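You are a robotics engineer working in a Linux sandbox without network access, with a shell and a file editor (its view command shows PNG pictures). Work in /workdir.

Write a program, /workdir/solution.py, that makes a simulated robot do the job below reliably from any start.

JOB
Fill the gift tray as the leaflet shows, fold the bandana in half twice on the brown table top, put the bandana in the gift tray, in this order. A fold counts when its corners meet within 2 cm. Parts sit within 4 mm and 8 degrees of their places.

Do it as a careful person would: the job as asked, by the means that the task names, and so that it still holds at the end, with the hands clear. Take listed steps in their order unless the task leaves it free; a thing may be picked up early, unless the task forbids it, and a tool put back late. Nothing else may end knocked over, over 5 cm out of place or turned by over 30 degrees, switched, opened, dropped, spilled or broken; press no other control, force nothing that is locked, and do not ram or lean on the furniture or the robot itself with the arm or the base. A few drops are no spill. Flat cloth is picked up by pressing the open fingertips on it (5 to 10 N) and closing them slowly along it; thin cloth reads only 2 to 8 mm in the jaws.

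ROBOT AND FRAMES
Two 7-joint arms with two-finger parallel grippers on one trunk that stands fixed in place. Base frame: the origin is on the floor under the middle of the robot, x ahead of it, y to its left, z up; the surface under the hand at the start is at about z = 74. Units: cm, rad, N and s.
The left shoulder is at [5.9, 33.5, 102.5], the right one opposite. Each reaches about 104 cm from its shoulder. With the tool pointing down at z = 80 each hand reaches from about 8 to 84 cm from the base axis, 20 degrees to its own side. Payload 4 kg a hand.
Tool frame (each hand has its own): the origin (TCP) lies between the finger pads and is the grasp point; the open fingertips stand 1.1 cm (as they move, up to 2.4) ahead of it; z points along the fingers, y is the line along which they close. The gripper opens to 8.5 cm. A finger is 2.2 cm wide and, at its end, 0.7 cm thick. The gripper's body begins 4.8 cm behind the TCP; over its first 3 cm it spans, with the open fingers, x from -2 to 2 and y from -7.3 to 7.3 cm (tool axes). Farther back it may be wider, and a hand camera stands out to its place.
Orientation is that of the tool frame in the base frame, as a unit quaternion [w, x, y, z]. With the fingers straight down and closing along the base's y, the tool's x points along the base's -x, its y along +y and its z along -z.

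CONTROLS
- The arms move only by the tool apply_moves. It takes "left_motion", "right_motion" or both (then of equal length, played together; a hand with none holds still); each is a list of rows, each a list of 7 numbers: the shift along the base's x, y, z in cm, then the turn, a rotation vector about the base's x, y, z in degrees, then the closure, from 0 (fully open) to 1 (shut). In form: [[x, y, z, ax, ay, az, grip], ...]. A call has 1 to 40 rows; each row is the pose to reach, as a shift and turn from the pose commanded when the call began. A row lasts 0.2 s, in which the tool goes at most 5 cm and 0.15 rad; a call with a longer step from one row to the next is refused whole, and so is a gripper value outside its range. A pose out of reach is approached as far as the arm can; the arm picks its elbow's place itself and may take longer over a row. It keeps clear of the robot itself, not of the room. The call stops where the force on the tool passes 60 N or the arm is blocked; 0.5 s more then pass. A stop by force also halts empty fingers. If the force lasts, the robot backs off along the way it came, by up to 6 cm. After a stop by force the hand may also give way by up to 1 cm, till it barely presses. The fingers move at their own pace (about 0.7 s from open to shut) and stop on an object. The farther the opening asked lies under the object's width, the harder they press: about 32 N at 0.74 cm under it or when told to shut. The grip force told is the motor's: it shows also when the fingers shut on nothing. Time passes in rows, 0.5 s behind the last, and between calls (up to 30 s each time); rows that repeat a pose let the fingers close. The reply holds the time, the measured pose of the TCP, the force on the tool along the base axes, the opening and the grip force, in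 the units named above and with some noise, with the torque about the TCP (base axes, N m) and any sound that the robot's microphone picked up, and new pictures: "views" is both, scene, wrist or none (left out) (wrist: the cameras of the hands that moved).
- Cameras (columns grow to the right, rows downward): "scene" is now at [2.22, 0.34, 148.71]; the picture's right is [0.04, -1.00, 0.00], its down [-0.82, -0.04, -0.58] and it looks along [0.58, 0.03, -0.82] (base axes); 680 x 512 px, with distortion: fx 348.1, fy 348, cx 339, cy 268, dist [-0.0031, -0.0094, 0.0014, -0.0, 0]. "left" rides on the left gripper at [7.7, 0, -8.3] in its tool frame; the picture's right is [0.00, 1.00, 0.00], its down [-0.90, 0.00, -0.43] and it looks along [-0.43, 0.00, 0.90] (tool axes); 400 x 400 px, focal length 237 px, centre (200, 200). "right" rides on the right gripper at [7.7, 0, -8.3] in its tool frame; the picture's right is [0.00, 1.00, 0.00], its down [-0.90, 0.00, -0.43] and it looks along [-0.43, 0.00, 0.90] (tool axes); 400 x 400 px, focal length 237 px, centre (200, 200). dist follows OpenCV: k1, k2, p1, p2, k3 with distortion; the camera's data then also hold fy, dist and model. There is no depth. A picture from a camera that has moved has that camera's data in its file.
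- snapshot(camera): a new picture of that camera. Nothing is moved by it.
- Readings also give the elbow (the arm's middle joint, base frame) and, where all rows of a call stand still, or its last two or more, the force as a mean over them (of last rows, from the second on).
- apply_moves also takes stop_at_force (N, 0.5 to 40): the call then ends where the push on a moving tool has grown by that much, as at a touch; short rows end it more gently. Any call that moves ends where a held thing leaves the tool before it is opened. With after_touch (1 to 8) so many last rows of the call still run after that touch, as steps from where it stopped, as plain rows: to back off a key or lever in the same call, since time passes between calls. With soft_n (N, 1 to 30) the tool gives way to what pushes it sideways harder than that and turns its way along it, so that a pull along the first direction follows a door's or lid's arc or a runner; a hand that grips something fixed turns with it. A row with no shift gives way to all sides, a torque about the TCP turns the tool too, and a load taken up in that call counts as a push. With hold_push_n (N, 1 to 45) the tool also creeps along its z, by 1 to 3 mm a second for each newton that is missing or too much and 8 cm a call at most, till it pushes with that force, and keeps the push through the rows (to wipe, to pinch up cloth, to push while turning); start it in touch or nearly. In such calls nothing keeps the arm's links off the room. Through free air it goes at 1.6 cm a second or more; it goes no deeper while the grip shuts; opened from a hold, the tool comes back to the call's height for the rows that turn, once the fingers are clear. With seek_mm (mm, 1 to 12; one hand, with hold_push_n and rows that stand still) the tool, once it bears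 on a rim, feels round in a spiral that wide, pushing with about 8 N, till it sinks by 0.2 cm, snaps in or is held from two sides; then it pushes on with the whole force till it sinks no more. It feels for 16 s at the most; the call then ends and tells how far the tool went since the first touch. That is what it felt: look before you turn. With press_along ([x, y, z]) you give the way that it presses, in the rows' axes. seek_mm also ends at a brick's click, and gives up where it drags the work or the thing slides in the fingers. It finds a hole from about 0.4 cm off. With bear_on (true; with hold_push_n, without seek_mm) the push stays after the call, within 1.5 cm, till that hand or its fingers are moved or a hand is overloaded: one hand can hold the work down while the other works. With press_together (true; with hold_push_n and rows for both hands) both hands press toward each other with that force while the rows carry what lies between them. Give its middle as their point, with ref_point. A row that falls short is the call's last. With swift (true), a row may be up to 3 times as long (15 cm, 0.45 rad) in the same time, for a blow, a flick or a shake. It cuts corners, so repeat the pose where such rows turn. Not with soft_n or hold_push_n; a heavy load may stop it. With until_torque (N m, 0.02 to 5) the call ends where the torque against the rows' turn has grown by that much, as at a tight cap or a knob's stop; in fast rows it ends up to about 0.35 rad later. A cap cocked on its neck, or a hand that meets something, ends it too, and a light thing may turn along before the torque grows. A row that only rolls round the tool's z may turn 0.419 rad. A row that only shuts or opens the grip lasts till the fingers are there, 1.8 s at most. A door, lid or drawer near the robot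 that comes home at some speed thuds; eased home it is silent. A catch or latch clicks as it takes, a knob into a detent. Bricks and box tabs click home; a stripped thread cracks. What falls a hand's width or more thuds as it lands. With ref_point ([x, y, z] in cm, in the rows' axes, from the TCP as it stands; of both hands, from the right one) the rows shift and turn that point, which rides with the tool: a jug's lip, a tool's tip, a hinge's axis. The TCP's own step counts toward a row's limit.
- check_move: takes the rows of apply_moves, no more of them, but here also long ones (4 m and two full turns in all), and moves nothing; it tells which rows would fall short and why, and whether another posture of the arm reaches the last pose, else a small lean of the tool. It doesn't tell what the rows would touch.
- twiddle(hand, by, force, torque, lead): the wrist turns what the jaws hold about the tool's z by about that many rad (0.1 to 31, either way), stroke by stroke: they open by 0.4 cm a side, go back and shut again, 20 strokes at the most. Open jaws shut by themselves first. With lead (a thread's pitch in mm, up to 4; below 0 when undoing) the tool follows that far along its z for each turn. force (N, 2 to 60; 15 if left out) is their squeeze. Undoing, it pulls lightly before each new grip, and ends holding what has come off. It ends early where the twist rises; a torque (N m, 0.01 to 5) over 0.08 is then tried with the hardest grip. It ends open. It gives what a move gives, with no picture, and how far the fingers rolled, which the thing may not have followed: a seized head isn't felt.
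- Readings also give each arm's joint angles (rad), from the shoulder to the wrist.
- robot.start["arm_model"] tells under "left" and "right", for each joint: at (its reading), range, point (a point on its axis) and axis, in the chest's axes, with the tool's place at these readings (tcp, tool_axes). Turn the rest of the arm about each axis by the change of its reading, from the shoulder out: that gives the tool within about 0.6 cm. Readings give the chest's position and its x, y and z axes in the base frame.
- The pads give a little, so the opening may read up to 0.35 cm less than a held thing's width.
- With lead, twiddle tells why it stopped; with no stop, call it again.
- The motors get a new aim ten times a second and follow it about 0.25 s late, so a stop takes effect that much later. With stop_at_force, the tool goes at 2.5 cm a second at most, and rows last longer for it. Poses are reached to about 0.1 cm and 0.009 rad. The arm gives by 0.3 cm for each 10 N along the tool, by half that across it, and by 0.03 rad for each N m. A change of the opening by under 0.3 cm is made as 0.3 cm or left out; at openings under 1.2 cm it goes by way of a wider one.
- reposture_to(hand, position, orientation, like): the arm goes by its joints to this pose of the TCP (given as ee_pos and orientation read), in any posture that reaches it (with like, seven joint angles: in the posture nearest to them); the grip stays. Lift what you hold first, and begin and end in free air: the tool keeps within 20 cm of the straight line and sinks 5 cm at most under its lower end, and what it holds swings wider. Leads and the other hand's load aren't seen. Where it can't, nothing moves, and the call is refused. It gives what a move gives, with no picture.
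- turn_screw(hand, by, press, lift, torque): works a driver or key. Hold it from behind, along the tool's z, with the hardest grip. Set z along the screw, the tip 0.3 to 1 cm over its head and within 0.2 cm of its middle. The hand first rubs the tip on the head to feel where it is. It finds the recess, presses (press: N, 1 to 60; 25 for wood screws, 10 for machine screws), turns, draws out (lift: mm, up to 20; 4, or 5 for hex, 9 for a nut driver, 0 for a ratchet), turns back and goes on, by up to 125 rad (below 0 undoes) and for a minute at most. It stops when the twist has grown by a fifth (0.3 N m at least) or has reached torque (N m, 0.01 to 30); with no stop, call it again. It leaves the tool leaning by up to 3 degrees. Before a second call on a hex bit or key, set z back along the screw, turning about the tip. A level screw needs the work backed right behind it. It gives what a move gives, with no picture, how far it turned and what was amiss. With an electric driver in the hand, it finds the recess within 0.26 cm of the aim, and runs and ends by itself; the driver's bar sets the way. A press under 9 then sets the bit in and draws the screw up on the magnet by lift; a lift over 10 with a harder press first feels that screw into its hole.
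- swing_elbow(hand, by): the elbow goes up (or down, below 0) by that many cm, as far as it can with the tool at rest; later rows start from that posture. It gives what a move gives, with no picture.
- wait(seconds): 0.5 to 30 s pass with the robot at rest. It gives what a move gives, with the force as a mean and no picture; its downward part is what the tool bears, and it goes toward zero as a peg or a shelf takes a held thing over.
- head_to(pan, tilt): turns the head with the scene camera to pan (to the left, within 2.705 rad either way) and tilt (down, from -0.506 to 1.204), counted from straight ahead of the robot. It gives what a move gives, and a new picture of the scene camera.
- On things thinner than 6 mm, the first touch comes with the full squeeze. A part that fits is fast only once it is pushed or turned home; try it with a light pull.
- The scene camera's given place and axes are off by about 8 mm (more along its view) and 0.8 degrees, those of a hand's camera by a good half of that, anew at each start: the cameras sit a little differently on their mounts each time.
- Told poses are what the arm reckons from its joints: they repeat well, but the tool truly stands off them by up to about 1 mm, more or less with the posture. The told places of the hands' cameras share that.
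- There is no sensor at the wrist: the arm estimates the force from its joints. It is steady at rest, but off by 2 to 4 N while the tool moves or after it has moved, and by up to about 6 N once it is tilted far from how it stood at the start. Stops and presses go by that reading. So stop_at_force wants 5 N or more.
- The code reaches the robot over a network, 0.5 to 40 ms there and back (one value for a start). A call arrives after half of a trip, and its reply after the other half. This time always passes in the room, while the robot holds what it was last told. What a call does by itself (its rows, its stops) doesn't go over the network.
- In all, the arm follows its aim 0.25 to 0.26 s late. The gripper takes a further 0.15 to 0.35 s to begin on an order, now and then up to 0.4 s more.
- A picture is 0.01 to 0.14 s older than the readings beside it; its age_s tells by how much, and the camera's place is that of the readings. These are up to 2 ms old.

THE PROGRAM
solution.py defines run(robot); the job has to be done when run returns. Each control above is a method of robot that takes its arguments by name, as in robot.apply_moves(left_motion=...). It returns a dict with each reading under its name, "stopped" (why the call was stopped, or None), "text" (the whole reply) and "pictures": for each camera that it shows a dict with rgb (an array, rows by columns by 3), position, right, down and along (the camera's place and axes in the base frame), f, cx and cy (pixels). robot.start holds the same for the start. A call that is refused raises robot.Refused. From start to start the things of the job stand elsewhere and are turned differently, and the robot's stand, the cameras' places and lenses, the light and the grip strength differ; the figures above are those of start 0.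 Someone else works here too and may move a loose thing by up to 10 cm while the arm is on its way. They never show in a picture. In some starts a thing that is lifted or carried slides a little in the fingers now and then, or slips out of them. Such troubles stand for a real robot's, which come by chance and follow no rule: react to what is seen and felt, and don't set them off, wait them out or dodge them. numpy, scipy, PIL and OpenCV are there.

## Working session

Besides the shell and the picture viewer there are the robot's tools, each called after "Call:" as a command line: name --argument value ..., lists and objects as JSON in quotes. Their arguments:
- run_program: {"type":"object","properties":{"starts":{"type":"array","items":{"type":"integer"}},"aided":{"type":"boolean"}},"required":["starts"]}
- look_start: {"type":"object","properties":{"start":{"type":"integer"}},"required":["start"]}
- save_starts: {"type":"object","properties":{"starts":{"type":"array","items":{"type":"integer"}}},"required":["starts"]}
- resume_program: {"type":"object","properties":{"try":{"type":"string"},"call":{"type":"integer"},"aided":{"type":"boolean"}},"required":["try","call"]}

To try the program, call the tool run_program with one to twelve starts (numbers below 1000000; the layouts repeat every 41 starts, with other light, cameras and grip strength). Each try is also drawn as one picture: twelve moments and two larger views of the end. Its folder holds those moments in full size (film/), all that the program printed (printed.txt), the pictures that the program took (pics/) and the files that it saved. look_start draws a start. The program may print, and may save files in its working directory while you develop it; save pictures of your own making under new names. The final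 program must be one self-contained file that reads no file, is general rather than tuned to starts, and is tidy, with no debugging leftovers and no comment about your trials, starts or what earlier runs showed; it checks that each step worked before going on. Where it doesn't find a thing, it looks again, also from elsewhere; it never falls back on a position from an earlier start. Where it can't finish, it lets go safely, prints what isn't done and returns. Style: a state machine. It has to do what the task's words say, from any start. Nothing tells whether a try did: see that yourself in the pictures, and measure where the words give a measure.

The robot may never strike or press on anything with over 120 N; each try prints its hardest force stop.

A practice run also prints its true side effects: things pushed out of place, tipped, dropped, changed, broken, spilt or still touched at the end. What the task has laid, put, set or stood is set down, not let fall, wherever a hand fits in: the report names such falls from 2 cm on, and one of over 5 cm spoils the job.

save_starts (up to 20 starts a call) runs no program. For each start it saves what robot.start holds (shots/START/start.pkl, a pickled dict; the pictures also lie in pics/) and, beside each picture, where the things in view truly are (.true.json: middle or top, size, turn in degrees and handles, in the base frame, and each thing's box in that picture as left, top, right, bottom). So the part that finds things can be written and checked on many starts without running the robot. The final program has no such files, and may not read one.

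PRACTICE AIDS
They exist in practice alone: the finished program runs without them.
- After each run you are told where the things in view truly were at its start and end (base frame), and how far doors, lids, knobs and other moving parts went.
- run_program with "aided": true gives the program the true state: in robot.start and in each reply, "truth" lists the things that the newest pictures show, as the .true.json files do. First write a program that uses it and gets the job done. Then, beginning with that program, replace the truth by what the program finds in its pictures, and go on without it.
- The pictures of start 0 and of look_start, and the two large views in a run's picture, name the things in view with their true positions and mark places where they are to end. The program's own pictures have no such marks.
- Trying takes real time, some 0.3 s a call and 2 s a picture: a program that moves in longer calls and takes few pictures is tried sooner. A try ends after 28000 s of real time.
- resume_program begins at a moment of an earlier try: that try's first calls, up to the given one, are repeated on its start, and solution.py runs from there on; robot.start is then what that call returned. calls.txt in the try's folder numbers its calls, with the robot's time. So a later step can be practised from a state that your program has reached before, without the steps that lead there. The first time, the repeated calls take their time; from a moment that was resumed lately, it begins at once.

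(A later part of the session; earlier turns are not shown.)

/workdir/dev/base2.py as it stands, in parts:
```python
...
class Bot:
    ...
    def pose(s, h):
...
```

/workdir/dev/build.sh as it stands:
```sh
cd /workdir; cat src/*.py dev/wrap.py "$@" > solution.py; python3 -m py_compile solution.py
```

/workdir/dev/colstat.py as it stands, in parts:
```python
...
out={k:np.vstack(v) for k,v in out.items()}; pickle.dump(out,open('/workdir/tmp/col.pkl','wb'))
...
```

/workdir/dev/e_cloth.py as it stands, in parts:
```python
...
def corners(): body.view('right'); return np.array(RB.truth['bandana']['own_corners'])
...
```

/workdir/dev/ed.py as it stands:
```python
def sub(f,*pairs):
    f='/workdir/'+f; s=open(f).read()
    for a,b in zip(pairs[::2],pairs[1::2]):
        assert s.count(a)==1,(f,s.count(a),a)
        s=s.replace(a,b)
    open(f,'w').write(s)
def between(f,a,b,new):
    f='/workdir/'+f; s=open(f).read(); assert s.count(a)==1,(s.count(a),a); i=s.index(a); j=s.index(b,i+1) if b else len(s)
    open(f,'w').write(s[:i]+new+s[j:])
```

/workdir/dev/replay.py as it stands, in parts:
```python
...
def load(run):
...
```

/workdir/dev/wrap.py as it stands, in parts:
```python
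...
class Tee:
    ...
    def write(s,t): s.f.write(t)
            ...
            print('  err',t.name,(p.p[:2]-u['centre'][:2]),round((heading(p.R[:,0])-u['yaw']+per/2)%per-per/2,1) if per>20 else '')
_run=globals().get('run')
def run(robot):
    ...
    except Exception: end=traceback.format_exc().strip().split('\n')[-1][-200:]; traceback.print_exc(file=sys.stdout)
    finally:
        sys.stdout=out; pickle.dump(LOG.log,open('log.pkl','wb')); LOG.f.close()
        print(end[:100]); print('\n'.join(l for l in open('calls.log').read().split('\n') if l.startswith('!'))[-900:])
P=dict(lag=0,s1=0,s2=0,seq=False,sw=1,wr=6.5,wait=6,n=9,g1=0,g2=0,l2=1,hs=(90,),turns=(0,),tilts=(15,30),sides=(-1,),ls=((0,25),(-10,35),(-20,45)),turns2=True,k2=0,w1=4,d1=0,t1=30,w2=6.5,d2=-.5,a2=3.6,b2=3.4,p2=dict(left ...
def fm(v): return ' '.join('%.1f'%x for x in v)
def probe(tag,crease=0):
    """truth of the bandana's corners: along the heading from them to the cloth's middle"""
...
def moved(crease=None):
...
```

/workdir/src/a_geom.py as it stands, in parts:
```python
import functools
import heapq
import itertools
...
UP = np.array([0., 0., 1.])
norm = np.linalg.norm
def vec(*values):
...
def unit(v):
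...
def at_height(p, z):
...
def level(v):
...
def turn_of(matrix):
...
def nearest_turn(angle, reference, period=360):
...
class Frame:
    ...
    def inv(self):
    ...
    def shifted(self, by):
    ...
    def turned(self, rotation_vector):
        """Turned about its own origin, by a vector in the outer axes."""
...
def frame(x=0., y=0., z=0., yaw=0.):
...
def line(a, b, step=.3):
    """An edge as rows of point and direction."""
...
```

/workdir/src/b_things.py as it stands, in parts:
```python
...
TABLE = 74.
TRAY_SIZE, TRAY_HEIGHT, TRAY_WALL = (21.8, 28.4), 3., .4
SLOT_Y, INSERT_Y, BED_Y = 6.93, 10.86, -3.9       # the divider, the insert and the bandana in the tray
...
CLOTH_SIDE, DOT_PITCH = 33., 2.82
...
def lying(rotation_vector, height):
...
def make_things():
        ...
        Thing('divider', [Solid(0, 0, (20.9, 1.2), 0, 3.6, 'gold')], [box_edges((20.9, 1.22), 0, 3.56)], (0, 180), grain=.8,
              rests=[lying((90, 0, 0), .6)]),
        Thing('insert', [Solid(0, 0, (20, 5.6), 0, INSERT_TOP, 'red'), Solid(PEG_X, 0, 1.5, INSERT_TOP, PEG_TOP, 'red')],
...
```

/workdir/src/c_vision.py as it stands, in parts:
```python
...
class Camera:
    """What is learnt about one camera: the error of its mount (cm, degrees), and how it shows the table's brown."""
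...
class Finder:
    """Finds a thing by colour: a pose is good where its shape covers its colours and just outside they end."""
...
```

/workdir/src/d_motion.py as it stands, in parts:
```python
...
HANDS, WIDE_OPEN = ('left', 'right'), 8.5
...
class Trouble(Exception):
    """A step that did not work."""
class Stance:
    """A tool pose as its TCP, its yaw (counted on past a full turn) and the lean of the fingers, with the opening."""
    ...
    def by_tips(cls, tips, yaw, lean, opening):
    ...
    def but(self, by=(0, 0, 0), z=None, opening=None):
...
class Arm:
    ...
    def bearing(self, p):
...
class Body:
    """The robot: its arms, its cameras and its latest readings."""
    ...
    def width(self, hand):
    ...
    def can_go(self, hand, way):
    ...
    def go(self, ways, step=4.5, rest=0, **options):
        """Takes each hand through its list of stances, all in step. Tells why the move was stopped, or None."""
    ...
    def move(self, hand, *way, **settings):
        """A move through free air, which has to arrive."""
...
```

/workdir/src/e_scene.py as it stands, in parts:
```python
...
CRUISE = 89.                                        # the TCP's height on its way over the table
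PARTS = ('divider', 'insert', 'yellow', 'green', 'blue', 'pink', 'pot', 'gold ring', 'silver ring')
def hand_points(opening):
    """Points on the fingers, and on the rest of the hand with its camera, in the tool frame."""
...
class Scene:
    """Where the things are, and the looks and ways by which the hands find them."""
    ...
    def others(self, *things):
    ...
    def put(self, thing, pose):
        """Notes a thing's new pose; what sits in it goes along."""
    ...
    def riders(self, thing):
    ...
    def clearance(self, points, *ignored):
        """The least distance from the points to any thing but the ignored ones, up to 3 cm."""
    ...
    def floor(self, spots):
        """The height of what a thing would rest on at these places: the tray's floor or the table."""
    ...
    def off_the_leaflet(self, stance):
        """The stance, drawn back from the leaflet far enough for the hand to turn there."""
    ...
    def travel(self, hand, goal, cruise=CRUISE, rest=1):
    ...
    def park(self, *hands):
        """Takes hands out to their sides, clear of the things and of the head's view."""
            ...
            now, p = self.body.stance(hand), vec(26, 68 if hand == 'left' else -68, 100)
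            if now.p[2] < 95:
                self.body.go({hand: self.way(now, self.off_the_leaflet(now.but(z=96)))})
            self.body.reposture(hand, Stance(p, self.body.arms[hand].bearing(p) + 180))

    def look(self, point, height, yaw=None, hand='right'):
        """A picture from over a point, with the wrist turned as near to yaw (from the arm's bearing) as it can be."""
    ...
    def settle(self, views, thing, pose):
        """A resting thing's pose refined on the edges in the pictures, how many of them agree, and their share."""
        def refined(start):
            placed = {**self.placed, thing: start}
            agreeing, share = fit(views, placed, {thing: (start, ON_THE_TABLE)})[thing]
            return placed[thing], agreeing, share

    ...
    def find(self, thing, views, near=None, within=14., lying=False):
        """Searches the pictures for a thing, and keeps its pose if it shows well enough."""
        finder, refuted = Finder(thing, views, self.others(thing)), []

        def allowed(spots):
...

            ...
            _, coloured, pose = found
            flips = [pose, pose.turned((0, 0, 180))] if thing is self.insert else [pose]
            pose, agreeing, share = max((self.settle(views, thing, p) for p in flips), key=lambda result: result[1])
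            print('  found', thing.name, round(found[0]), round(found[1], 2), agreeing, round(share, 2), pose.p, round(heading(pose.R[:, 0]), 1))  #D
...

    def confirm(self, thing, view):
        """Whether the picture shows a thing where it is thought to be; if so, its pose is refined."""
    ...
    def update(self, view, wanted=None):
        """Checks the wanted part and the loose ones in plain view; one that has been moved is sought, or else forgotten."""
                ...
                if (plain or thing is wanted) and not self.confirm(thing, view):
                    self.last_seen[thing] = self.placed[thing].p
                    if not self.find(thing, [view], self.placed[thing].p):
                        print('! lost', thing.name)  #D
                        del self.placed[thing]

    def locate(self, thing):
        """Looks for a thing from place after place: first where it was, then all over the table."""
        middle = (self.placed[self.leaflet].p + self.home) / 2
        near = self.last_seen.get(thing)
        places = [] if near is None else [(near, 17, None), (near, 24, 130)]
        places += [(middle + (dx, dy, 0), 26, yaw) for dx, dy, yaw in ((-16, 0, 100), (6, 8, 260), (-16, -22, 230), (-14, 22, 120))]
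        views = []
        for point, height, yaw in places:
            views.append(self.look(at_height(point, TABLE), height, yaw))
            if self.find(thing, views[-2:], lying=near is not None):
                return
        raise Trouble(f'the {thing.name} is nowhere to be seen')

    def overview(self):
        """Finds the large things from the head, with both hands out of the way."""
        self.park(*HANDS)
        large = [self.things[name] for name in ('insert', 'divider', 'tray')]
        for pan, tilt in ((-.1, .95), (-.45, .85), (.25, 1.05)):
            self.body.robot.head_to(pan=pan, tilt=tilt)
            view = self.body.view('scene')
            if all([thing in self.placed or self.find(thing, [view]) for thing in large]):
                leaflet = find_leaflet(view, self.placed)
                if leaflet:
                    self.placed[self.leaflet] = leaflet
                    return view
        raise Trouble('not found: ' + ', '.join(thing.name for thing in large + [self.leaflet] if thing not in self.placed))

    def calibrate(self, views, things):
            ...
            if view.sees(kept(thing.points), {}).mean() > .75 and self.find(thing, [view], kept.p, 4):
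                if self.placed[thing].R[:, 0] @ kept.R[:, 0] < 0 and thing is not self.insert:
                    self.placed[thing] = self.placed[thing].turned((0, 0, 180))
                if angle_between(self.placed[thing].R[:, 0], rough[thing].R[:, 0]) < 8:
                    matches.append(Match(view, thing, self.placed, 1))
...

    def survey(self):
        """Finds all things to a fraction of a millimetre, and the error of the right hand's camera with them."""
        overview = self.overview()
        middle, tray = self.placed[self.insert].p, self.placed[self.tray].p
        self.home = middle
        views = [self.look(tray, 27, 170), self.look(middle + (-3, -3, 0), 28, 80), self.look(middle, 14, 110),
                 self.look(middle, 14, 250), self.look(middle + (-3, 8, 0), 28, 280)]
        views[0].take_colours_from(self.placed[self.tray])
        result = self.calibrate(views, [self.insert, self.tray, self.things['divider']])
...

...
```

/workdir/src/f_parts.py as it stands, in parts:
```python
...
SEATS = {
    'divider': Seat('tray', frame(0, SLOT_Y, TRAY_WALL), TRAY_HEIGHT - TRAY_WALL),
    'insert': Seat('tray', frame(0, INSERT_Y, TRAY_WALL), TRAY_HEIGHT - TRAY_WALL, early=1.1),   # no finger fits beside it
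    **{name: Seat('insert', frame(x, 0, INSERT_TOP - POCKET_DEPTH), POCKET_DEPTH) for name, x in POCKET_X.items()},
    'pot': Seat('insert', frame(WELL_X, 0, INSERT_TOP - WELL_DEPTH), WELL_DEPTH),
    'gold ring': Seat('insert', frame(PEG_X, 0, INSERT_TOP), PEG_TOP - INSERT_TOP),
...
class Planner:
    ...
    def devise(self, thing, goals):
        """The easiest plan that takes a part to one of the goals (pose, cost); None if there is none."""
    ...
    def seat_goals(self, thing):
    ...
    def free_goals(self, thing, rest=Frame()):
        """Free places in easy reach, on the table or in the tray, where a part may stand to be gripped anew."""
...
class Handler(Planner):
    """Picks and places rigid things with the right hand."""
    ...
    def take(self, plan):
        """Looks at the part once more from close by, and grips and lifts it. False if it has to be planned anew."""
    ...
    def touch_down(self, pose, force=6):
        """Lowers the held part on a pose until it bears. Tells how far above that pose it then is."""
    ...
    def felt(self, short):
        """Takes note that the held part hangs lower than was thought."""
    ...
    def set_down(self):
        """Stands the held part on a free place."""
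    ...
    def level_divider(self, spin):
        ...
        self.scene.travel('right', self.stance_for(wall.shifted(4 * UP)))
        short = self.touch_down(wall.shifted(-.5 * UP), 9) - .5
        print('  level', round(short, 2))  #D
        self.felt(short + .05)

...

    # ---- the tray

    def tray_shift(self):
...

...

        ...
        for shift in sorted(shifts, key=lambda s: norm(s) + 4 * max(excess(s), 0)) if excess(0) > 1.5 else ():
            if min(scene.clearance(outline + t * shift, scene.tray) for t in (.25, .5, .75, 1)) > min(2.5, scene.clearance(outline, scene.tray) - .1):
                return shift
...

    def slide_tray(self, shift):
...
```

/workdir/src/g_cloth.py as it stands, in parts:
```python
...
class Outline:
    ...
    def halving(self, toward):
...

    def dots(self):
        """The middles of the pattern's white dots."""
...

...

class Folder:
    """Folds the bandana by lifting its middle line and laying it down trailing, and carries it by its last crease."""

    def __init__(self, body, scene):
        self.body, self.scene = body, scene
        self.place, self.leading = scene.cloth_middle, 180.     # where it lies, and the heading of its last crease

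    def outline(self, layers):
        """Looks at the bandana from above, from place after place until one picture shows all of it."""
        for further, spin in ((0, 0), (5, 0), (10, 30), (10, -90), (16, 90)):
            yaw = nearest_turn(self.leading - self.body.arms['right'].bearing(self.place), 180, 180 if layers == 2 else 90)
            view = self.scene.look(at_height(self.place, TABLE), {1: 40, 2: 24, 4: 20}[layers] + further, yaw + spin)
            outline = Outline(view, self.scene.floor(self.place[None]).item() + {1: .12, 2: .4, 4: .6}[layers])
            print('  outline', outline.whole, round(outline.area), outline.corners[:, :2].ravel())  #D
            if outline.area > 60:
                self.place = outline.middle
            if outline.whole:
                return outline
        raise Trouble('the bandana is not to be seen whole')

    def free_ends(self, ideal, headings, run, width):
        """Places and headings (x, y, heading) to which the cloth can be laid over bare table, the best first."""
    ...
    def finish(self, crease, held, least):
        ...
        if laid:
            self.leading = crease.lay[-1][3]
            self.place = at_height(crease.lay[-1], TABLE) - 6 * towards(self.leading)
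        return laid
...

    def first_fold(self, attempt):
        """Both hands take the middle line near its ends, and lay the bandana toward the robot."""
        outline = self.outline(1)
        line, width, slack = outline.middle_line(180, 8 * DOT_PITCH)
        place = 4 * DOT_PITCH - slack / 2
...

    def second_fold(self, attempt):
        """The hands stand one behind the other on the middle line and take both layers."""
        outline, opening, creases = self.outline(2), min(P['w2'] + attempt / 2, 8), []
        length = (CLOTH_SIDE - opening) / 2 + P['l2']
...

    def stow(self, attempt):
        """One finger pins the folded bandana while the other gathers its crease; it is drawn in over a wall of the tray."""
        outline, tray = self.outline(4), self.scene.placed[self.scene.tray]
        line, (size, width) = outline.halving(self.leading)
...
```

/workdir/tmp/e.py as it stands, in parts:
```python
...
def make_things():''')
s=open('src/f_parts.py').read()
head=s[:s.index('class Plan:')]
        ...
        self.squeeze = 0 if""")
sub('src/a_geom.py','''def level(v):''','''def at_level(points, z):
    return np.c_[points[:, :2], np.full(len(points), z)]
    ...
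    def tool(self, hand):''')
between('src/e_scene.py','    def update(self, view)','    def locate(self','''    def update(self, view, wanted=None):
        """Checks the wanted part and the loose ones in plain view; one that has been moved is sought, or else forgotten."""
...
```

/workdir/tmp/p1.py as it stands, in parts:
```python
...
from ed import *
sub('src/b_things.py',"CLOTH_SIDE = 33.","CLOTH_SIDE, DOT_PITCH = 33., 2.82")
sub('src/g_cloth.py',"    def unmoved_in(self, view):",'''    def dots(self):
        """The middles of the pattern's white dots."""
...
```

View /workdir/tmp/m.png

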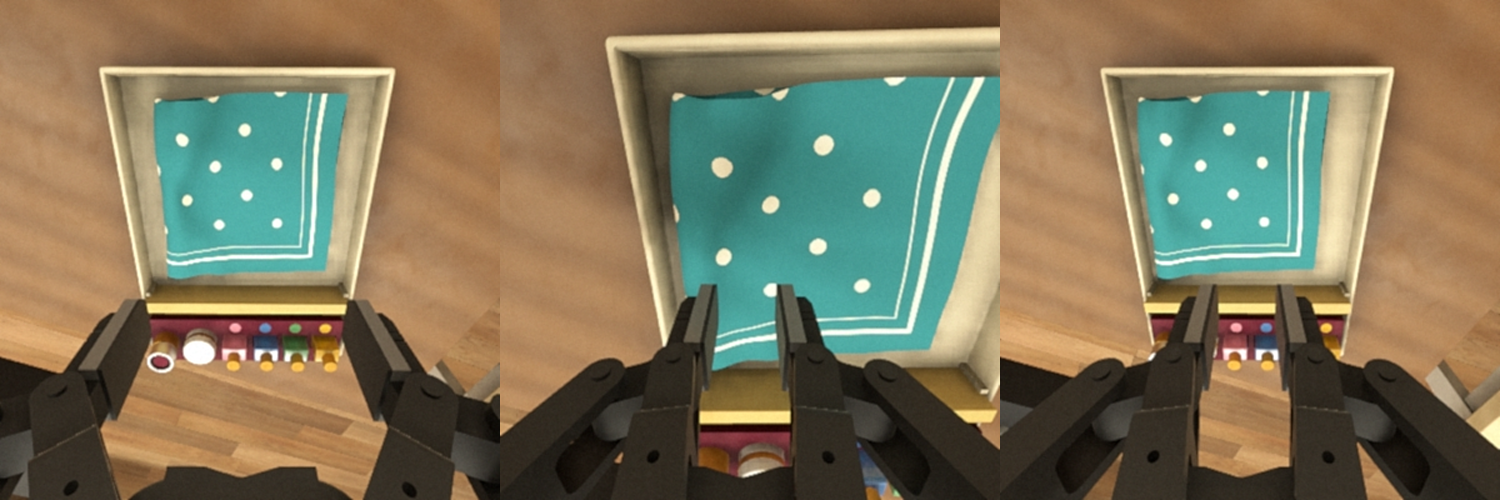

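```bash
cd /workdir; python3 - <<'EOF'
exec(open('dev/ed.py').read())
sub('src/a_geom.py',"import functools\n","import collections\nimport functools\n")
sub('src/b_things.py',"rests=[lying((90, 0, 0), .6)]),","rests=[lying((90, 0, 0), .6), lying((0, 7.2, 0), 1.3), lying((0, 0, 0), TRAY_HEIGHT - TRAY_WALL)]),")
f='src/e_scene.py'
sub(f,'''            if now.p[2] < 95:
                self.body.go({hand: self.way(now, self.off_the_leaflet(now.but(z=96)))})
            self.body.reposture''','''            clear = self.off_the_leaflet(now.but(z=94)).but(z=max(now.p[2], 94))
            if norm(clear.p - now.p) > 2:
                self.body.go({hand: self.way(now, clear)})
            self.body.reposture''',
'''        finder, refuted = Finder(thing, views, self.others(thing)), []
''','''        finder, refuted = Finder(thing, views, self.others(thing, *self.riders(thing), *[self.tray] * lying)), []
''',
'''            flips = [pose, pose.turned((0, 0, 180))] if thing is self.insert else [pose]
''','''            flips = sorted([pose, pose @ frame(yaw=180)], key=lambda flip: -flip.R[:, 0] @ self.placed.get(thing, pose).R[:, 0])
            flips = flips if thing is self.insert else flips[:1]
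''',
'''                if self.placed[thing].R[:, 0] @ kept.R[:, 0] < 0 and thing is not self.insert:
                    self.placed[thing] = self.placed[thing].turned((0, 0, 180))
''','',
'''        def refined(start):
            placed = {**self.placed, thing: start}
''','''        def refined(start):
            placed = {**self.placed, thing: start}
            placed.update({rider: start @ self.placed[thing].inv @ self.placed[rider] for rider in self.riders(thing)})
''')
between(f,'    def locate(self, thing):','    def overview(','''    def locate(self, thing):
        """Looks for a part from place after place: first where it was, then all over the table."""
        near, edge = self.last_seen.get(thing), self.table[:, 0, 0].min()
        places = [(vec(edge + 10 + 20 * row, 15 - 24 * k, TABLE), 26, 100 + 160 * ((row + k) % 2)) for row in (0, 1) for k in range(4)]
        places.sort(key=lambda place: norm(place[0] - (self.home if near is None else near)))
        views = []
        for point, height, yaw in ([] if near is None else [(near, 17, None), (near, 24, 130)]) + places:
            views.append(self.look(at_height(point, TABLE), height, yaw))
            if self.find(thing, views[-2:], lying=near is not None):
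                return
        raise Trouble(f'the {thing.name} is nowhere to be seen')

    def track_tray(self):
        """Makes sure of the tray's place, and seeks it if it has been moved. Gives the picture that showed it."""
        for height, yaw in ((24, None), (30, 120), (30, 240)):
            view = self.look(self.placed[self.tray].p, height, yaw)
            if self.confirm(self.tray, view) or self.find(self.tray, [view], self.placed[self.tray].p):
                return view
        raise Trouble('the tray is not to be seen')

    def forget(self, thing, near):
        """Notes that a part is not where it should be, and about where to seek it."""
        self.placed.pop(thing, None)
        self.hosts.pop(thing, None)
        self.last_seen[thing] = near

''')
sub(f,'''                    self.last_seen[thing] = self.placed[thing].p
                    if not self.find(thing, [view], self.placed[thing].p):
                        print('! lost', thing.name)  #D
                        del self.placed[thing]
''','''                    if not self.find(thing, [view], self.placed[thing].p):
                        print('! lost', thing.name)  #D
                        self.forget(thing, self.placed[thing].p)
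''',
'''    def survey(self):
        """Finds all things to a fraction of a millimetre, and the error of the right hand's camera with them."""
        overview = self.overview()
''','''    def survey(self, attempt):
        """Finds all things to a fraction of a millimetre, and the error of the right hand's camera with them."""
        self.placed, self.body.cameras['right'] = {}, Camera()
        overview = self.overview()
''',
'''        views = [self.look(tray, 27, 170), self.look(middle + (-3, -3, 0), 28, 80), self.look(middle, 14, 110),
                 self.look(middle, 14, 250), self.look(middle + (-3, 8, 0), 28, 280)]
''','''        looks = (tray, 27, 170), (middle + (-3, -3, 0), 28, 80), (middle, 14, 110), (middle, 14, 250), (middle + (-3, 8, 0), 28, 280)
        views = [self.look(point, height, yaw + 25 * attempt * (-1) ** attempt) for point, height, yaw in looks]
''')
f='src/f_parts.py'
sub(f,"short = self.touch_down(wall.shifted(-.5 * UP), 9) - .5\n        print('  level', round(short, 2))  #D\n        self.felt(short + .05)",
"short = self.touch_down(wall.shifted(-.8 * UP), 18) - .8\n        print('  level', round(short, 2), self.body.reading['right_force'])  #D\n        self.felt(min(short + .3, .5))",
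"if min(scene.clearance(outline + t * shift, scene.tray) for t in (.25, .5, .75, 1)) > min(2.5, scene.clearance(outline, scene.tray) - .1):",
"room = [scene.clearance(outline + t * shift, scene.tray, *scene.riders(scene.tray)) for t in np.linspace(0, 1, 5)]\n            if min(room) > min(2.5, room[0] - .1):",
'''    # ---- the tray
''','''    def misfit(self, thing):
        """How far a part is off its seat, in the seat's axes, and by how many degrees it is turned or tipped from it."""
        seat = SEATS[thing.name]
        miss = (self.scene.placed[self.scene.things[seat.host]] @ seat.pose).inv @ self.scene.placed[thing]
        return miss.p, min(norm(turn_of(miss.R @ frame(yaw=spin).R)) for spin in thing.spins) * (len(thing.spins) < 3)

    def sits(self, thing, views):
        """Whether one of the pictures shows a part in its seat."""
        scene, expected = self.scene, self.scene.placed[thing]
        for view in views:
            scene.confirm(scene.hosts[thing], view)
            if scene.confirm(thing, view):
                shift, angle = self.misfit(thing)
                print('  sits', thing.name, shift, round(angle, 1))  #D
                if abs(shift[1]) < .3 and (angle < 1.5 if thing.name == 'divider' else angle < 8 and abs(shift[0]) < .6):
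                    return True
                scene.put(thing, expected)
        return False

    def looks_at(self, thing):
        """Pictures of a part that has just been left: from where the hand is, which won't do for the divider, and from the sides."""
        stance = self.body.stance('right')
        yaw = stance.yaw - self.arm.bearing(stance.p)
        if thing.name != 'divider':
            yield self.body.view('right')
        for spin in sorted((90, -90), key=lambda spin: abs(yaw + spin - 180)):
            yield self.scene.look(self.scene.placed[thing].p, 17, (yaw + spin) % 360)

    # ---- the tray
''')
f='src/g_cloth.py'
between(f,'class Folder:','    def free_ends(','''class Folder:
    """Folds the bandana by lifting its middle line and laying it down trailing, and carries it by its last crease."""

    def __init__(self, body, scene):
        self.body, self.scene = body, scene
        self.place, self.leading, self.folds = scene.cloth_middle, 180., 0   # leading: the heading of its last crease

    def outline(self):
        """Looks at the bandana from above, from place after place until one picture shows all of it."""
        for further, spin in ((0, 0), (5, 0), (10, 30), (16, -90), (24, 90)):
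            yaw = nearest_turn(self.leading - self.body.arms['right'].bearing(self.place), 180, 180 if self.folds == 1 else 90)
            view = self.scene.look(at_height(self.place, TABLE), (44, 24, 24)[self.folds] + further, yaw + spin)
            outline = Outline(view, self.scene.floor(self.place[None]).item() + (.12, .4, .6)[self.folds])
            print('  outline', outline.whole, round(outline.area), outline.corners[:, :2].ravel())  #D
            if outline.area > 60:
                self.place = outline.middle
            if outline.whole:
                return outline
        raise Trouble('the bandana is not to be seen whole')

''')
sub(f,'''    def dots(self):''','''    def folds(self):
        """How often the bandana is folded in half, by the lengths of its sides; None if they fit no neat fold."""
        sides = np.sort(norm(np.roll(self.corners, -1, 0) - self.corners, axis=1))
        print('  sides', sides, self.area)  #D
        for count, halves, (under, over) in ((0, (2, 2, 2, 2), (5, 2)), (1, (1, 1, 2, 2), (2.2, 1.5)), (2, (1, 1, 1, 1), (2.2, 1.5))):
            excess = sides - np.multiply(halves, CLOTH_SIDE / 2)
            if -under < excess.min() and excess.max() < over:
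                return count
        return None

    def dots(self):''',
"            self.leading = crease.lay[-1][3]\n","            self.leading, self.folds = crease.lay[-1][3], self.folds + 1\n",
"    def first_fold(self, attempt):","    def first_fold(self, outline, attempt):","        outline = self.outline(1)\n","",
"    def second_fold(self, attempt):","    def second_fold(self, outline, attempt):",
"outline, opening, creases = self.outline(2), min(P['w2'] + attempt / 2, 8), []","opening, creases = min(P['w2'] + attempt / 2, 8), []",
"    def stow(self, attempt):","    def stow(self, outline):",
"outline, tray = self.outline(4), self.scene.placed[self.scene.tray]","tray = self.scene.placed[self.scene.tray]")
open(f,'a').write('''
    def overhang(self, outline):
        """How far the bandana reaches beyond its bed in the tray; below zero if it lies within."""
        bed = self.scene.placed[self.scene.tray] @ frame(0, BED_Y)
        return (np.abs(bed.inv(outline.border)[:, :2]) - (TRAY_SIZE[0] / 2 - TRAY_WALL, TRAY_SIZE[1] / 2 - TRAY_WALL + BED_Y)).max()

    def press(self, point, shift=np.zeros(3)):
        """Presses lightly on the bandana with the shut fingers, and slides it by shift."""
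        arm, now = self.body.arms['right'], self.body.stance('right')
        yaws = [arm.bearing(point) + yaw for yaw in (180, 135, 225, 90, 270)]
        for lean, yaw in itertools.product((0, 15, 30), sorted(yaws, key=lambda yaw: abs(yaw - now.yaw))):
            down = Stance.by_tips(at_height(point, TABLE + TRAY_WALL + .55), yaw, lean * level(point - arm.shoulder), 0)
            over, way = down.but(by=6 * UP), [down, down.but(by=shift), down.but(by=shift + 6 * UP)]
            if (all(self.scene.clearance(stance.tool(np.vstack(hand_points(0)))) > .3 for stance in way)
                    and self.body.can_go('right', self.scene.way(now, over) + way)):
                self.scene.travel('right', over, CRUISE - 4)
                self.body.move('right', *way, step=1)
                return

    def smooth(self, outline):
        """Pats the crease down that was gripped, and slides the bandana to the middle of its bed."""
        line, (size, width) = outline.halving(self.leading)
        shift = at_height(self.scene.placed[self.scene.tray]((0, BED_Y, 0)) - outline.middle, 0)
        self.press(line((size / 2 - 2, 0, 0)))
        self.press(line((size / 2 - 2.5, 2.5 - width / 2, 0)))
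        if norm(shift) > 1:
            self.press(outline.middle + 4 * unit(shift), shift)

    def put_down(self):
        """Lowers whatever the hands hold of the bandana, and lets go."""
        holding = [hand for hand in HANDS if self.body.asked[hand] == 0 and self.body.width(hand) > .12]
        if holding:
            self.body.go({hand: [self.body.stance(hand).but(z=TABLE + 3.5)] for hand in holding}, step=.5, stop_at_force=8)
            self.place = self.body.tool(holding[0]).p
        self.body.go({hand: [self.body.stance(hand).but(opening=2.4)] for hand in HANDS})
''')
open('src/h_job.py','w').write('''

# ---------------------------------------------------------------- the job

class Job:
    """The state machine. Each state does one step, checks it, and gives the state to go on with."""

    def __init__(self, robot):
        self.body = Body(robot)
        self.scene = Scene(self.body)
        self.handler = Handler(self.body, self.scene)
        self.folder = self.part = self.outline = None
        self.stowed, self.visits, self.attempt = False, collections.Counter(), 0

    def run(self):
        state = self.survey
        while state:
            key = state.__name__, self.part, self.folder and self.folder.folds
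            self.attempt = self.visits[key]
            self.visits[key] += 1
            print('STATE', key[0], self.part and self.part.name, self.attempt)  #D
            try:
                state = state() if self.attempt < MOST_ATTEMPTS else self.give_up()
            except Exception as trouble:            # a step that failed, a refused call or a picture that makes no sense
                print(f'{key[0]}: {trouble}')
                print('!', key[0], self.part and self.part.name, str(trouble)[:90]); traceback.print_exc(file=sys.stdout)  #D
                state = self.recover if self.attempt < MOST_ATTEMPTS else None

    def waiting(self):
        """The parts that are not in their seats yet, in the leaflet's order."""
        return [self.scene.things[name] for name in PARTS if self.scene.things[name] not in self.scene.hosts]

    # ---- filling the tray

    def survey(self):
        self.scene.survey(self.attempt)
        self.folder = Folder(self.body, self.scene)
        return self.find_parts

    def find_parts(self):
        for thing in self.waiting():
            if thing not in self.scene.placed:
                self.scene.locate(thing)
        return self.fetch_tray

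    def fetch_tray(self):
        shift = self.handler.tray_shift() if self.waiting() else None
        if shift is not None:
            print('! shift', shift)  #D
            self.handler.slide_tray(shift)
            self.scene.track_tray()
        return self.next_part

    def next_part(self):
        self.part = next(iter(self.waiting()), None)
        return self.take_part if self.part else self.check_tray

    def take_part(self):
        """Grips the part so that it can be seated, or failing that so that it can be stood in a better place."""
        handler, thing = self.handler, self.part
        if thing not in self.scene.placed:
            self.scene.locate(thing)
        plan = handler.devise(thing, handler.seat_goals(thing))
        if plan:
            plan.final = True
        plan = plan or handler.devise(thing, handler.free_goals(thing))
        if plan is None:
            raise Trouble(f'there is no way to grip the {thing.name}')
        if not handler.take(plan):
            return self.take_part
        return self.seat_part if plan.final else self.set_part_down

    def seat_part(self):
        return self.check_part if self.handler.seat() else self.set_part_down

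    def set_part_down(self):
        self.handler.set_down()
        return self.take_part

    def check_part(self):
        scene, thing = self.scene, self.part
        if not self.handler.sits(thing, self.handler.looks_at(thing)):
            print('! not seated', thing.name)  #D
            scene.forget(thing, scene.placed[thing].p)
        return self.next_part

    def check_tray(self):
        """All parts have to show in their seats still, but for the ring that lies under the other."""
        view = self.scene.track_tray()
        for thing in [self.scene.things[name] for name in PARTS if name != 'gold ring']:
            if not self.handler.sits(thing, itertools.chain([view], self.handler.looks_at(thing))):
                print(f'the {thing.name} does not show in its seat')
                print('! unsure', thing.name)  #D
        return self.check_bandana

    # ---- the bandana

    def check_bandana(self):
        """Tells from a picture how far the bandana has got."""
        folder = self.folder
        self.outline = folder.outline()
        folds = self.outline.folds()
        probe('seen%s' % folds, folder.leading)  #D
        if folds == 2 and folder.overhang(self.outline) < 4 or self.stowed:
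            return self.smooth_bandana
        if folds is None or folds > folder.folds:
            print('the bandana does not lie neatly')
            print('! untidy', np.sort(norm(np.roll(self.outline.corners, -1, 0) - self.outline.corners, axis=1)))  #D
            folds = folder.folds
        folder.folds = folds
        return (self.fold_once, self.fold_again, self.stow_bandana)[folds]

    def fold_once(self):
        self.folder.first_fold(self.outline, self.attempt)
        return self.check_bandana

    def fold_again(self):
        self.folder.second_fold(self.outline, self.attempt)
        return self.check_bandana

    def stow_bandana(self):
        self.stowed = self.folder.stow(self.outline)
        return self.check_bandana

    def smooth_bandana(self):
        if self.attempt and self.folder.overhang(self.outline) < 0:
            return self.finish
        self.folder.smooth(self.outline)
        return self.check_bandana

    # ---- ending, and getting over a step that failed

    def finish(self):
        self.scene.park('right')
        print('the tray is filled, and the folded bandana lies in it')

    def free_hands(self):
        body, handler = self.body, self.handler
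        if handler.grip is not None and body.holds('right'):
            self.scene.track_tray()
            handler.set_down()
        elif handler.grip is not None:
            self.scene.forget(handler.plan.thing, body.tool('right').p)
            handler.let_go(WIDE_OPEN / 2)
        elif self.folder:
            self.folder.put_down()
        self.scene.park(*HANDS)

    def recover(self):
        self.free_hands()
        if self.folder is None:
            return self.survey
        self.scene.track_tray()
        return self.find_parts if self.waiting() else self.check_bandana

    def give_up(self):
        left = [f'seating the {thing.name}' for thing in self.waiting()]
        left += ['the first fold', 'the second fold'][self.folder.folds if self.folder else 0:] + ['laying the bandana in its bed']
        print('not done: ' + ', '.join(left))
        print('! GAVE UP', left[0])  #D
        if self.body.holds('right') or self.body.holds('left'):
            self.body.go({hand: [self.body.stance(hand).but(z=TABLE + 2.5)] for hand in HANDS if self.body.holds(hand)}, step=.5, stop_at_force=6)
        self.body.go({hand: [self.body.stance(hand).but(opening=min(self.body.width(hand) + 2, WIDE_OPEN))] for hand in HANDS})
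        self.scene.park(*HANDS)


def run(robot):
    Job(robot).run()
''')
sub('src/h_job.py',"# ---------------------------------------------------------------- the job\n","# ---------------------------------------------------------------- the job\n\nMOST_ATTEMPTS = 7                                   # at one state, for one part or fold\n\n")
sub('dev/wrap.py',"P=dict(lag=0,","P=dict(lag=2,","p2=dict(left=25,right=10)","p2=dict(left=25,right=15)","[-900:])","[-1500:])")
EOF
sh dev/build.sh; grep -n "LOG.start\|'truth'" dev/wrap.py | head
```

```text
11:        for t in rep.get('truth',[]):
47:    if 'truth' not in LOG.start and 'bandana' not in LOG.truth: return
56:    if 'truth' not in LOG.start and 'bandana' not in LOG.truth: return
```

```bash
cd /workdir; python3 - <<'EOF'
exec(open('dev/ed.py').read())
sub('dev/wrap.py',"    finally:\n","    finally:\n        audit()\n","_run=globals().get('run')",'''def audit():
    T=LOG.truth
    try:
        fr=lambda n: frame(*T[n]['centre'],T[n]['yaw']); out=[]
        for n in PARTS:
            s=SEATS[n]; H={'divider':1.8,'insert':3.3,'pot':1.6,'gold ring':.7,'silver ring':.7}.get(n,2.5)
            host=frame(*T[s.host]['centre'][:2],TABLE+(.4 if s.host=='insert' else 0),T[s.host]['yaw']); e=(host@s.pose).inv(T[n]['centre'])-H*UP
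            if norm(e)>.15 or n=='insert': out.append(n+' '+' '.join('%.2f'%x for x in e))
        c=np.array(T['bandana']['own_corners']); b=frame(*T['tray']['centre'][:2],TABLE,T['tray']['yaw']).inv(T['bandana']['centre'])
        print('! END',*out,'| cloth %.1f'%norm(c[:,None]-c[None],axis=2).max(),'at',fm(b[:2]-(0,BED_Y)),'top',T['bandana']['top_z'],'real %d'%(time.time()-LOG.t0))
    except KeyError: pass
_run=globals().get('run')''')
EOF
sh dev/build.sh; python3 -c "
import pickle,json,glob
print(json.load(open(glob.glob('/workdir/shots/0/pics/*scene.true.json')[0])))" | cut -c1-900
```

```text
{'time_s': 0.0, 'things': [{'name': 'gift tray', 'centre': [55.1, -31.2, 75.5], 'size': [21.8, 28.4, 3.0], 'yaw': 78.0, 'tilt': 0, 'foot_top_z': [74.0, 77.0], 'box': [423, 222, 523, 335]}, {'name': 'divider bar', 'centre': [66.0, -1.5, 75.8], 'size': [20.9, 1.2, 3.6], 'yaw': -90.0, 'tilt': 0, 'foot_top_z': [74.0, 77.6], 'box': [317, 230, 396, 243]}, {'name': 'velvet insert', 'centre': [52.6, -9.8, 77.3], 'size': [20.0, 5.6, 6.6], 'yaw': -174.0, 'tilt': 0, 'foot_top_z': [74.0, 80.6], 'box': [372, 242, 409, 318]}, {'name': 'yellow miniature', 'centre': [70.9, -9.4, 76.5], 'size': [2.4, 1.6, 5.0], 'yaw': -170.0, 'tilt': 0, 'foot_top_z': [74.0, 79.0], 'box': [380, 214, 389, 232]}, {'name': 'green miniature', 'centre': [49.9, -1.0, 76.5], 'size': [2.4, 1.6, 5.0], 'yaw': 21.0, 'tilt': 0, 'foot_top_z': [74.0, 79.0], 'box': [349, 277, 358, 295]}, {'name': 'blue miniature', 'centre': [43.3, -1.8,
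```

Call:
run_program --starts '[6,2]' --aided true

```text
start 6: the program ran to its end; ended at 449 s after 249 calls; force stops 0; side effects: none; picture: runs/085_start6/film.png
truly, at the start (base frame, cm): gift tray middle [46.6, -37.0, 75.5], turned -1.0 degrees; divider bar middle [63.5, -8.4, 75.8], turned -95.0 degrees; velvet insert middle [74.1, -13.0, 77.3], turned 92.0 degrees; yellow miniature middle [48.3, -6.3, 76.5], turned -13.0 degrees; green miniature middle [37.8, 6.6, 76.5], turned -37.0 degrees; blue miniature middle [56.2, -19.3, 76.5], turned 51.0 degrees; pink miniature middle [56.2, -8.5, 76.5], turned 29.0 degrees; hand cream pot middle [58.0, 2.3, 75.6], turned -145.0 degrees; gold scarf ring middle [66.6, -24.9, 74.7], turned 102.0 degrees; silver scarf ring middle [48.9, -13.6, 74.7], turned 138.0 degrees; bandana middle [55.3, 28.9, 74.2], its own corners [[36.1, 41.3, 74.2], [42.3, 10.2, 74.1], [74.4, 15.6, 74.3], [68.5, 48.1, 74.1]], 94% lying open; brown table top top [70.5, -3.0, 74.0], turned -90.0 degrees; gift tray top [46.6, -40.8, 74.4], turned -1.0 degrees
truly, at the end (base frame, cm): gift tray middle [47.0, -36.5, 75.5], turned -1.0 degrees; divider bar middle [47.1, -29.7, 76.2], turned 179.0 degrees; velvet insert middle [47.6, -25.6, 77.7], turned -1.0 degrees; yellow miniature middle [39.4, -25.5, 79.1], turned -1.0 degrees; green miniature middle [42.5, -25.5, 79.1], turned -1.0 degrees; blue miniature middle [45.5, -25.6, 79.1], turned -1.0 degrees; pink miniature middle [48.7, -25.6, 79.1], turned -1.0 degrees; hand cream pot middle [52.4, -25.6, 78.2], turned -139.0 degrees; gold scarf ring middle [56.0, -25.6, 78.9], turned 102.0 degrees; silver scarf ring middle [56.0, -25.6, 80.4], turned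 144.0 degrees; bandana middle [45.8, -40.3, 75.2], its own corners [[38.4, -32.3, 74.8], [37.7, -33.1, 74.6], [37.3, -33.4, 74.5], [38.3, -32.4, 75.0]], 25% lying open; brown table top top [70.5, -3.0, 74.0], turned -90.0 degrees; gift tray top [46.9, -40.3, 74.4], turned -1.0 degrees
ok
! rim divider 0 1.95
! seen0 pairs 31.7(6.2 -31.1 -0.1) 32.6(32.1 5.4 0.2) top 76.0
! crease 3.6 [-10.71   0.     1.  ] [ 10.71 -15.    -1.  ] [ 55.35  28.67 190.95] [ 54.   4. 180.]
! pinch at 16.5 16.3 -16.2 -16.6 in 1.8 1.6 3.1 1.4 tilt 0.18 w 0.2 0.2
! hang pairs 3.0(3.0 0.1 0.1) 10.0(10.0 0.4 0.2) top 92.2 0.2 0.15
! laid pairs 0.5(0.4 0.2 0.2) 2.1(2.1 -0.2 0.2) top 77.9 0.2 0.15
! seen1 pairs 0.4(0.3 0.2 0.2) 2.0(2.0 -0.4 0.2) top 77.3
! crease 4.5 [ 4.58  0.   -1.  ] [-4.78 25.    1.  ] [ 60.18   3.64 268.6 ] [ 51.    8.  268.6]
! pinch at -15.9 17.2 17.6 -16.1 in 2.2 3.1 3.6 2.4 tilt -0.02 w 0.36 0.36
! mirror 1.0 0.93
! hang 2.9 al 1.0 -0.6 -1.6 1.2 sd 0.2 0.5 -0.6 -0.1 z 0.1 -0.3 -0.3 0.3 top 92.4 0.36 0.36
! laid 1.4 al 0.2 -0.1 -0.4 0.2 sd 0.3 0.6 -0.8 -0.1 top 77.3 0.36 0.36
! seen2 1.5 al 0.2 -0.1 -0.4 0.3 sd 0.3 0.6 -0.8 -0.1 top 76.7
! crease 1.5 [ 0  0 -1] [ 51.55  10.09 -87.77] [ 50.31 -40.4   -0.99]
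! pinch at -11.4 -11.1 -10.7 -11.4 in -1.4 -1.4 -1.4 -1.3 tilt -19.86 w 1.12
! hang 3.4 al 0.7 -0.6 -1.2 1.1 sd -1.1 1.0 0.7 -0.7 z 1.0 -0.6 -1.1 0.7 top 97.3 0.68
! laid 1.6 al -0.6 0.0 0.5 0.0 sd -0.6 0.3 0.6 -0.3 top 78.3 0.68
! seen2 1.5 al -0.5 0.0 0.4 0.1 sd -0.6 0.4 0.6 -0.3 top 77.7
! seen2 1.6 al -0.5 0.2 0.6 -0.4 sd -0.5 0.3 0.6 -0.4 top 76.8 0.0
! END insert 0.41 0.05 -0.00 | cloth 1.6 at -1.1 0.1 top 76.8 real 934

start 2: the program ran to its end; ended at 438 s after 255 calls; force stops 0; side effects: none; picture: runs/085_start2/film.png
truly, at the start (base frame, cm): gift tray middle [57.9, -38.6, 75.5], turned 36.0 degrees; divider bar middle [71.0, -6.2, 75.8], turned -79.0 degrees; velvet insert middle [60.9, -7.8, 77.3], turned 102.0 degrees; yellow miniature middle [45.5, -16.4, 76.5], turned -23.0 degrees; green miniature middle [59.6, 6.5, 76.5], turned -171.0 degrees; blue miniature middle [46.6, -8.0, 76.5], turned 9.0 degrees; pink miniature middle [78.3, -12.4, 76.5], turned -88.0 degrees; hand cream pot middle [45.3, -1.7, 75.6], turned 156.0 degrees; gold scarf ring middle [52.1, 4.0, 74.7], turned -161.0 degrees; silver scarf ring middle [52.9, -16.5, 74.7], turned 4.0 degrees; bandana middle [62.0, 34.2, 74.2], its own corners [[40.9, 42.9, 74.2], [52.7, 13.5, 74.1], [83.3, 24.7, 74.3], [71.4, 55.6, 74.1]], 94% lying open; brown table top top [75.5, 2.0, 74.0], turned -90.0 degrees; gift tray top [60.2, -41.6, 74.4], turned 36.0 degrees
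truly, at the end (base frame, cm): gift tray middle [58.0, -38.0, 75.5], turned 36.0 degrees; divider bar middle [54.1, -32.5, 76.2], turned 36.0 degrees; velvet insert middle [51.6, -29.1, 77.7], turned 36.0 degrees; yellow miniature middle [45.0, -34.0, 79.1], turned 36.0 degrees; green miniature middle [47.6, -32.2, 79.1], turned -144.0 degrees; blue miniature middle [50.1, -30.3, 79.1], turned 37.0 degrees; pink miniature middle [52.6, -28.5, 79.1], turned -144.0 degrees; hand cream pot middle [55.5, -26.4, 78.2], turned 160.0 degrees; gold scarf ring middle [58.4, -24.2, 78.9], turned -167.0 degrees; silver scarf ring middle [58.3, -24.1, 80.4], turned 11.0 degrees; bandana middle [71.5, 11.8, 74.1], its own corners [[50.8, 22.3, 74.2], [60.9, -9.0, 74.1], [92.6, 1.4, 74.3], [81.8, 32.9, 74.1]], 97% lying open; brown table top top [75.5, 2.0, 74.0], turned -90.0 degrees; gift tray top [60.3, -41.0, 74.4], turned 36.0 degrees
ok
! cannot leave insert
! set down insert [ 61. -11.  74.] 0.03
! set down pink [52. -8. 74.] 0.04
! seen0 pairs 31.7(11.8 -29.4 -0.1) 32.6(30.6 11.2 0.2) top 76.0
! crease 0.2 [ 0  0 -1] [  66.49   22.87 -158.48] [  69.79   14.49 -158.48]
! seen0 pairs 32.8(30.3 12.5 -0.1) 32.9(12.1 -30.6 -0.1) top 75.4
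! crease 0.5 [ 0 15 -1] [  68.01   19.17 -158.18] [  71.36   10.82 -158.18]
! seen0 pairs 32.8(30.7 11.6 -0.1) 32.8(11.1 -30.9 -0.1) top 75.3
! crease 0.8 [ 0 15 -1] [  70.84   12.   -159.82] [  73.95    3.55 -159.82]
! seen0 pairs 32.8(30.6 11.9 -0.1) 32.9(11.5 -30.8 -0.1) top 75.4
! crease 1.8 [ 0 30 -1] [  72.63    7.45 -159.2 ] [  75.82   -0.96 -159.2 ]
! seen0 pairs 32.8(31.0 10.6 -0.1) 32.9(10.1 -31.3 -0.1) top 75.3
! fold_once None the bandana is out of reach
! seen0 pairs 32.8(31.0 10.6 -0.1) 32.9(10.1 -31.3 -0.1) top 75.3
! fold_once None the bandana is out of reach
! seen0 pairs 32.8(31.0 10.6 -0.1) 32.9(10.1 -31.3 -0.1) top 75.3
! fold_once None the bandana is out of reach
! GAVE UP the first fold
! END divider 0.08 -0.19 -0.00 insert 0.05 0.10 -0.00 green 0.04 -0.16 -0.00 | cloth 46.8 at 40.2 36.3 top 75.3 real 644
```

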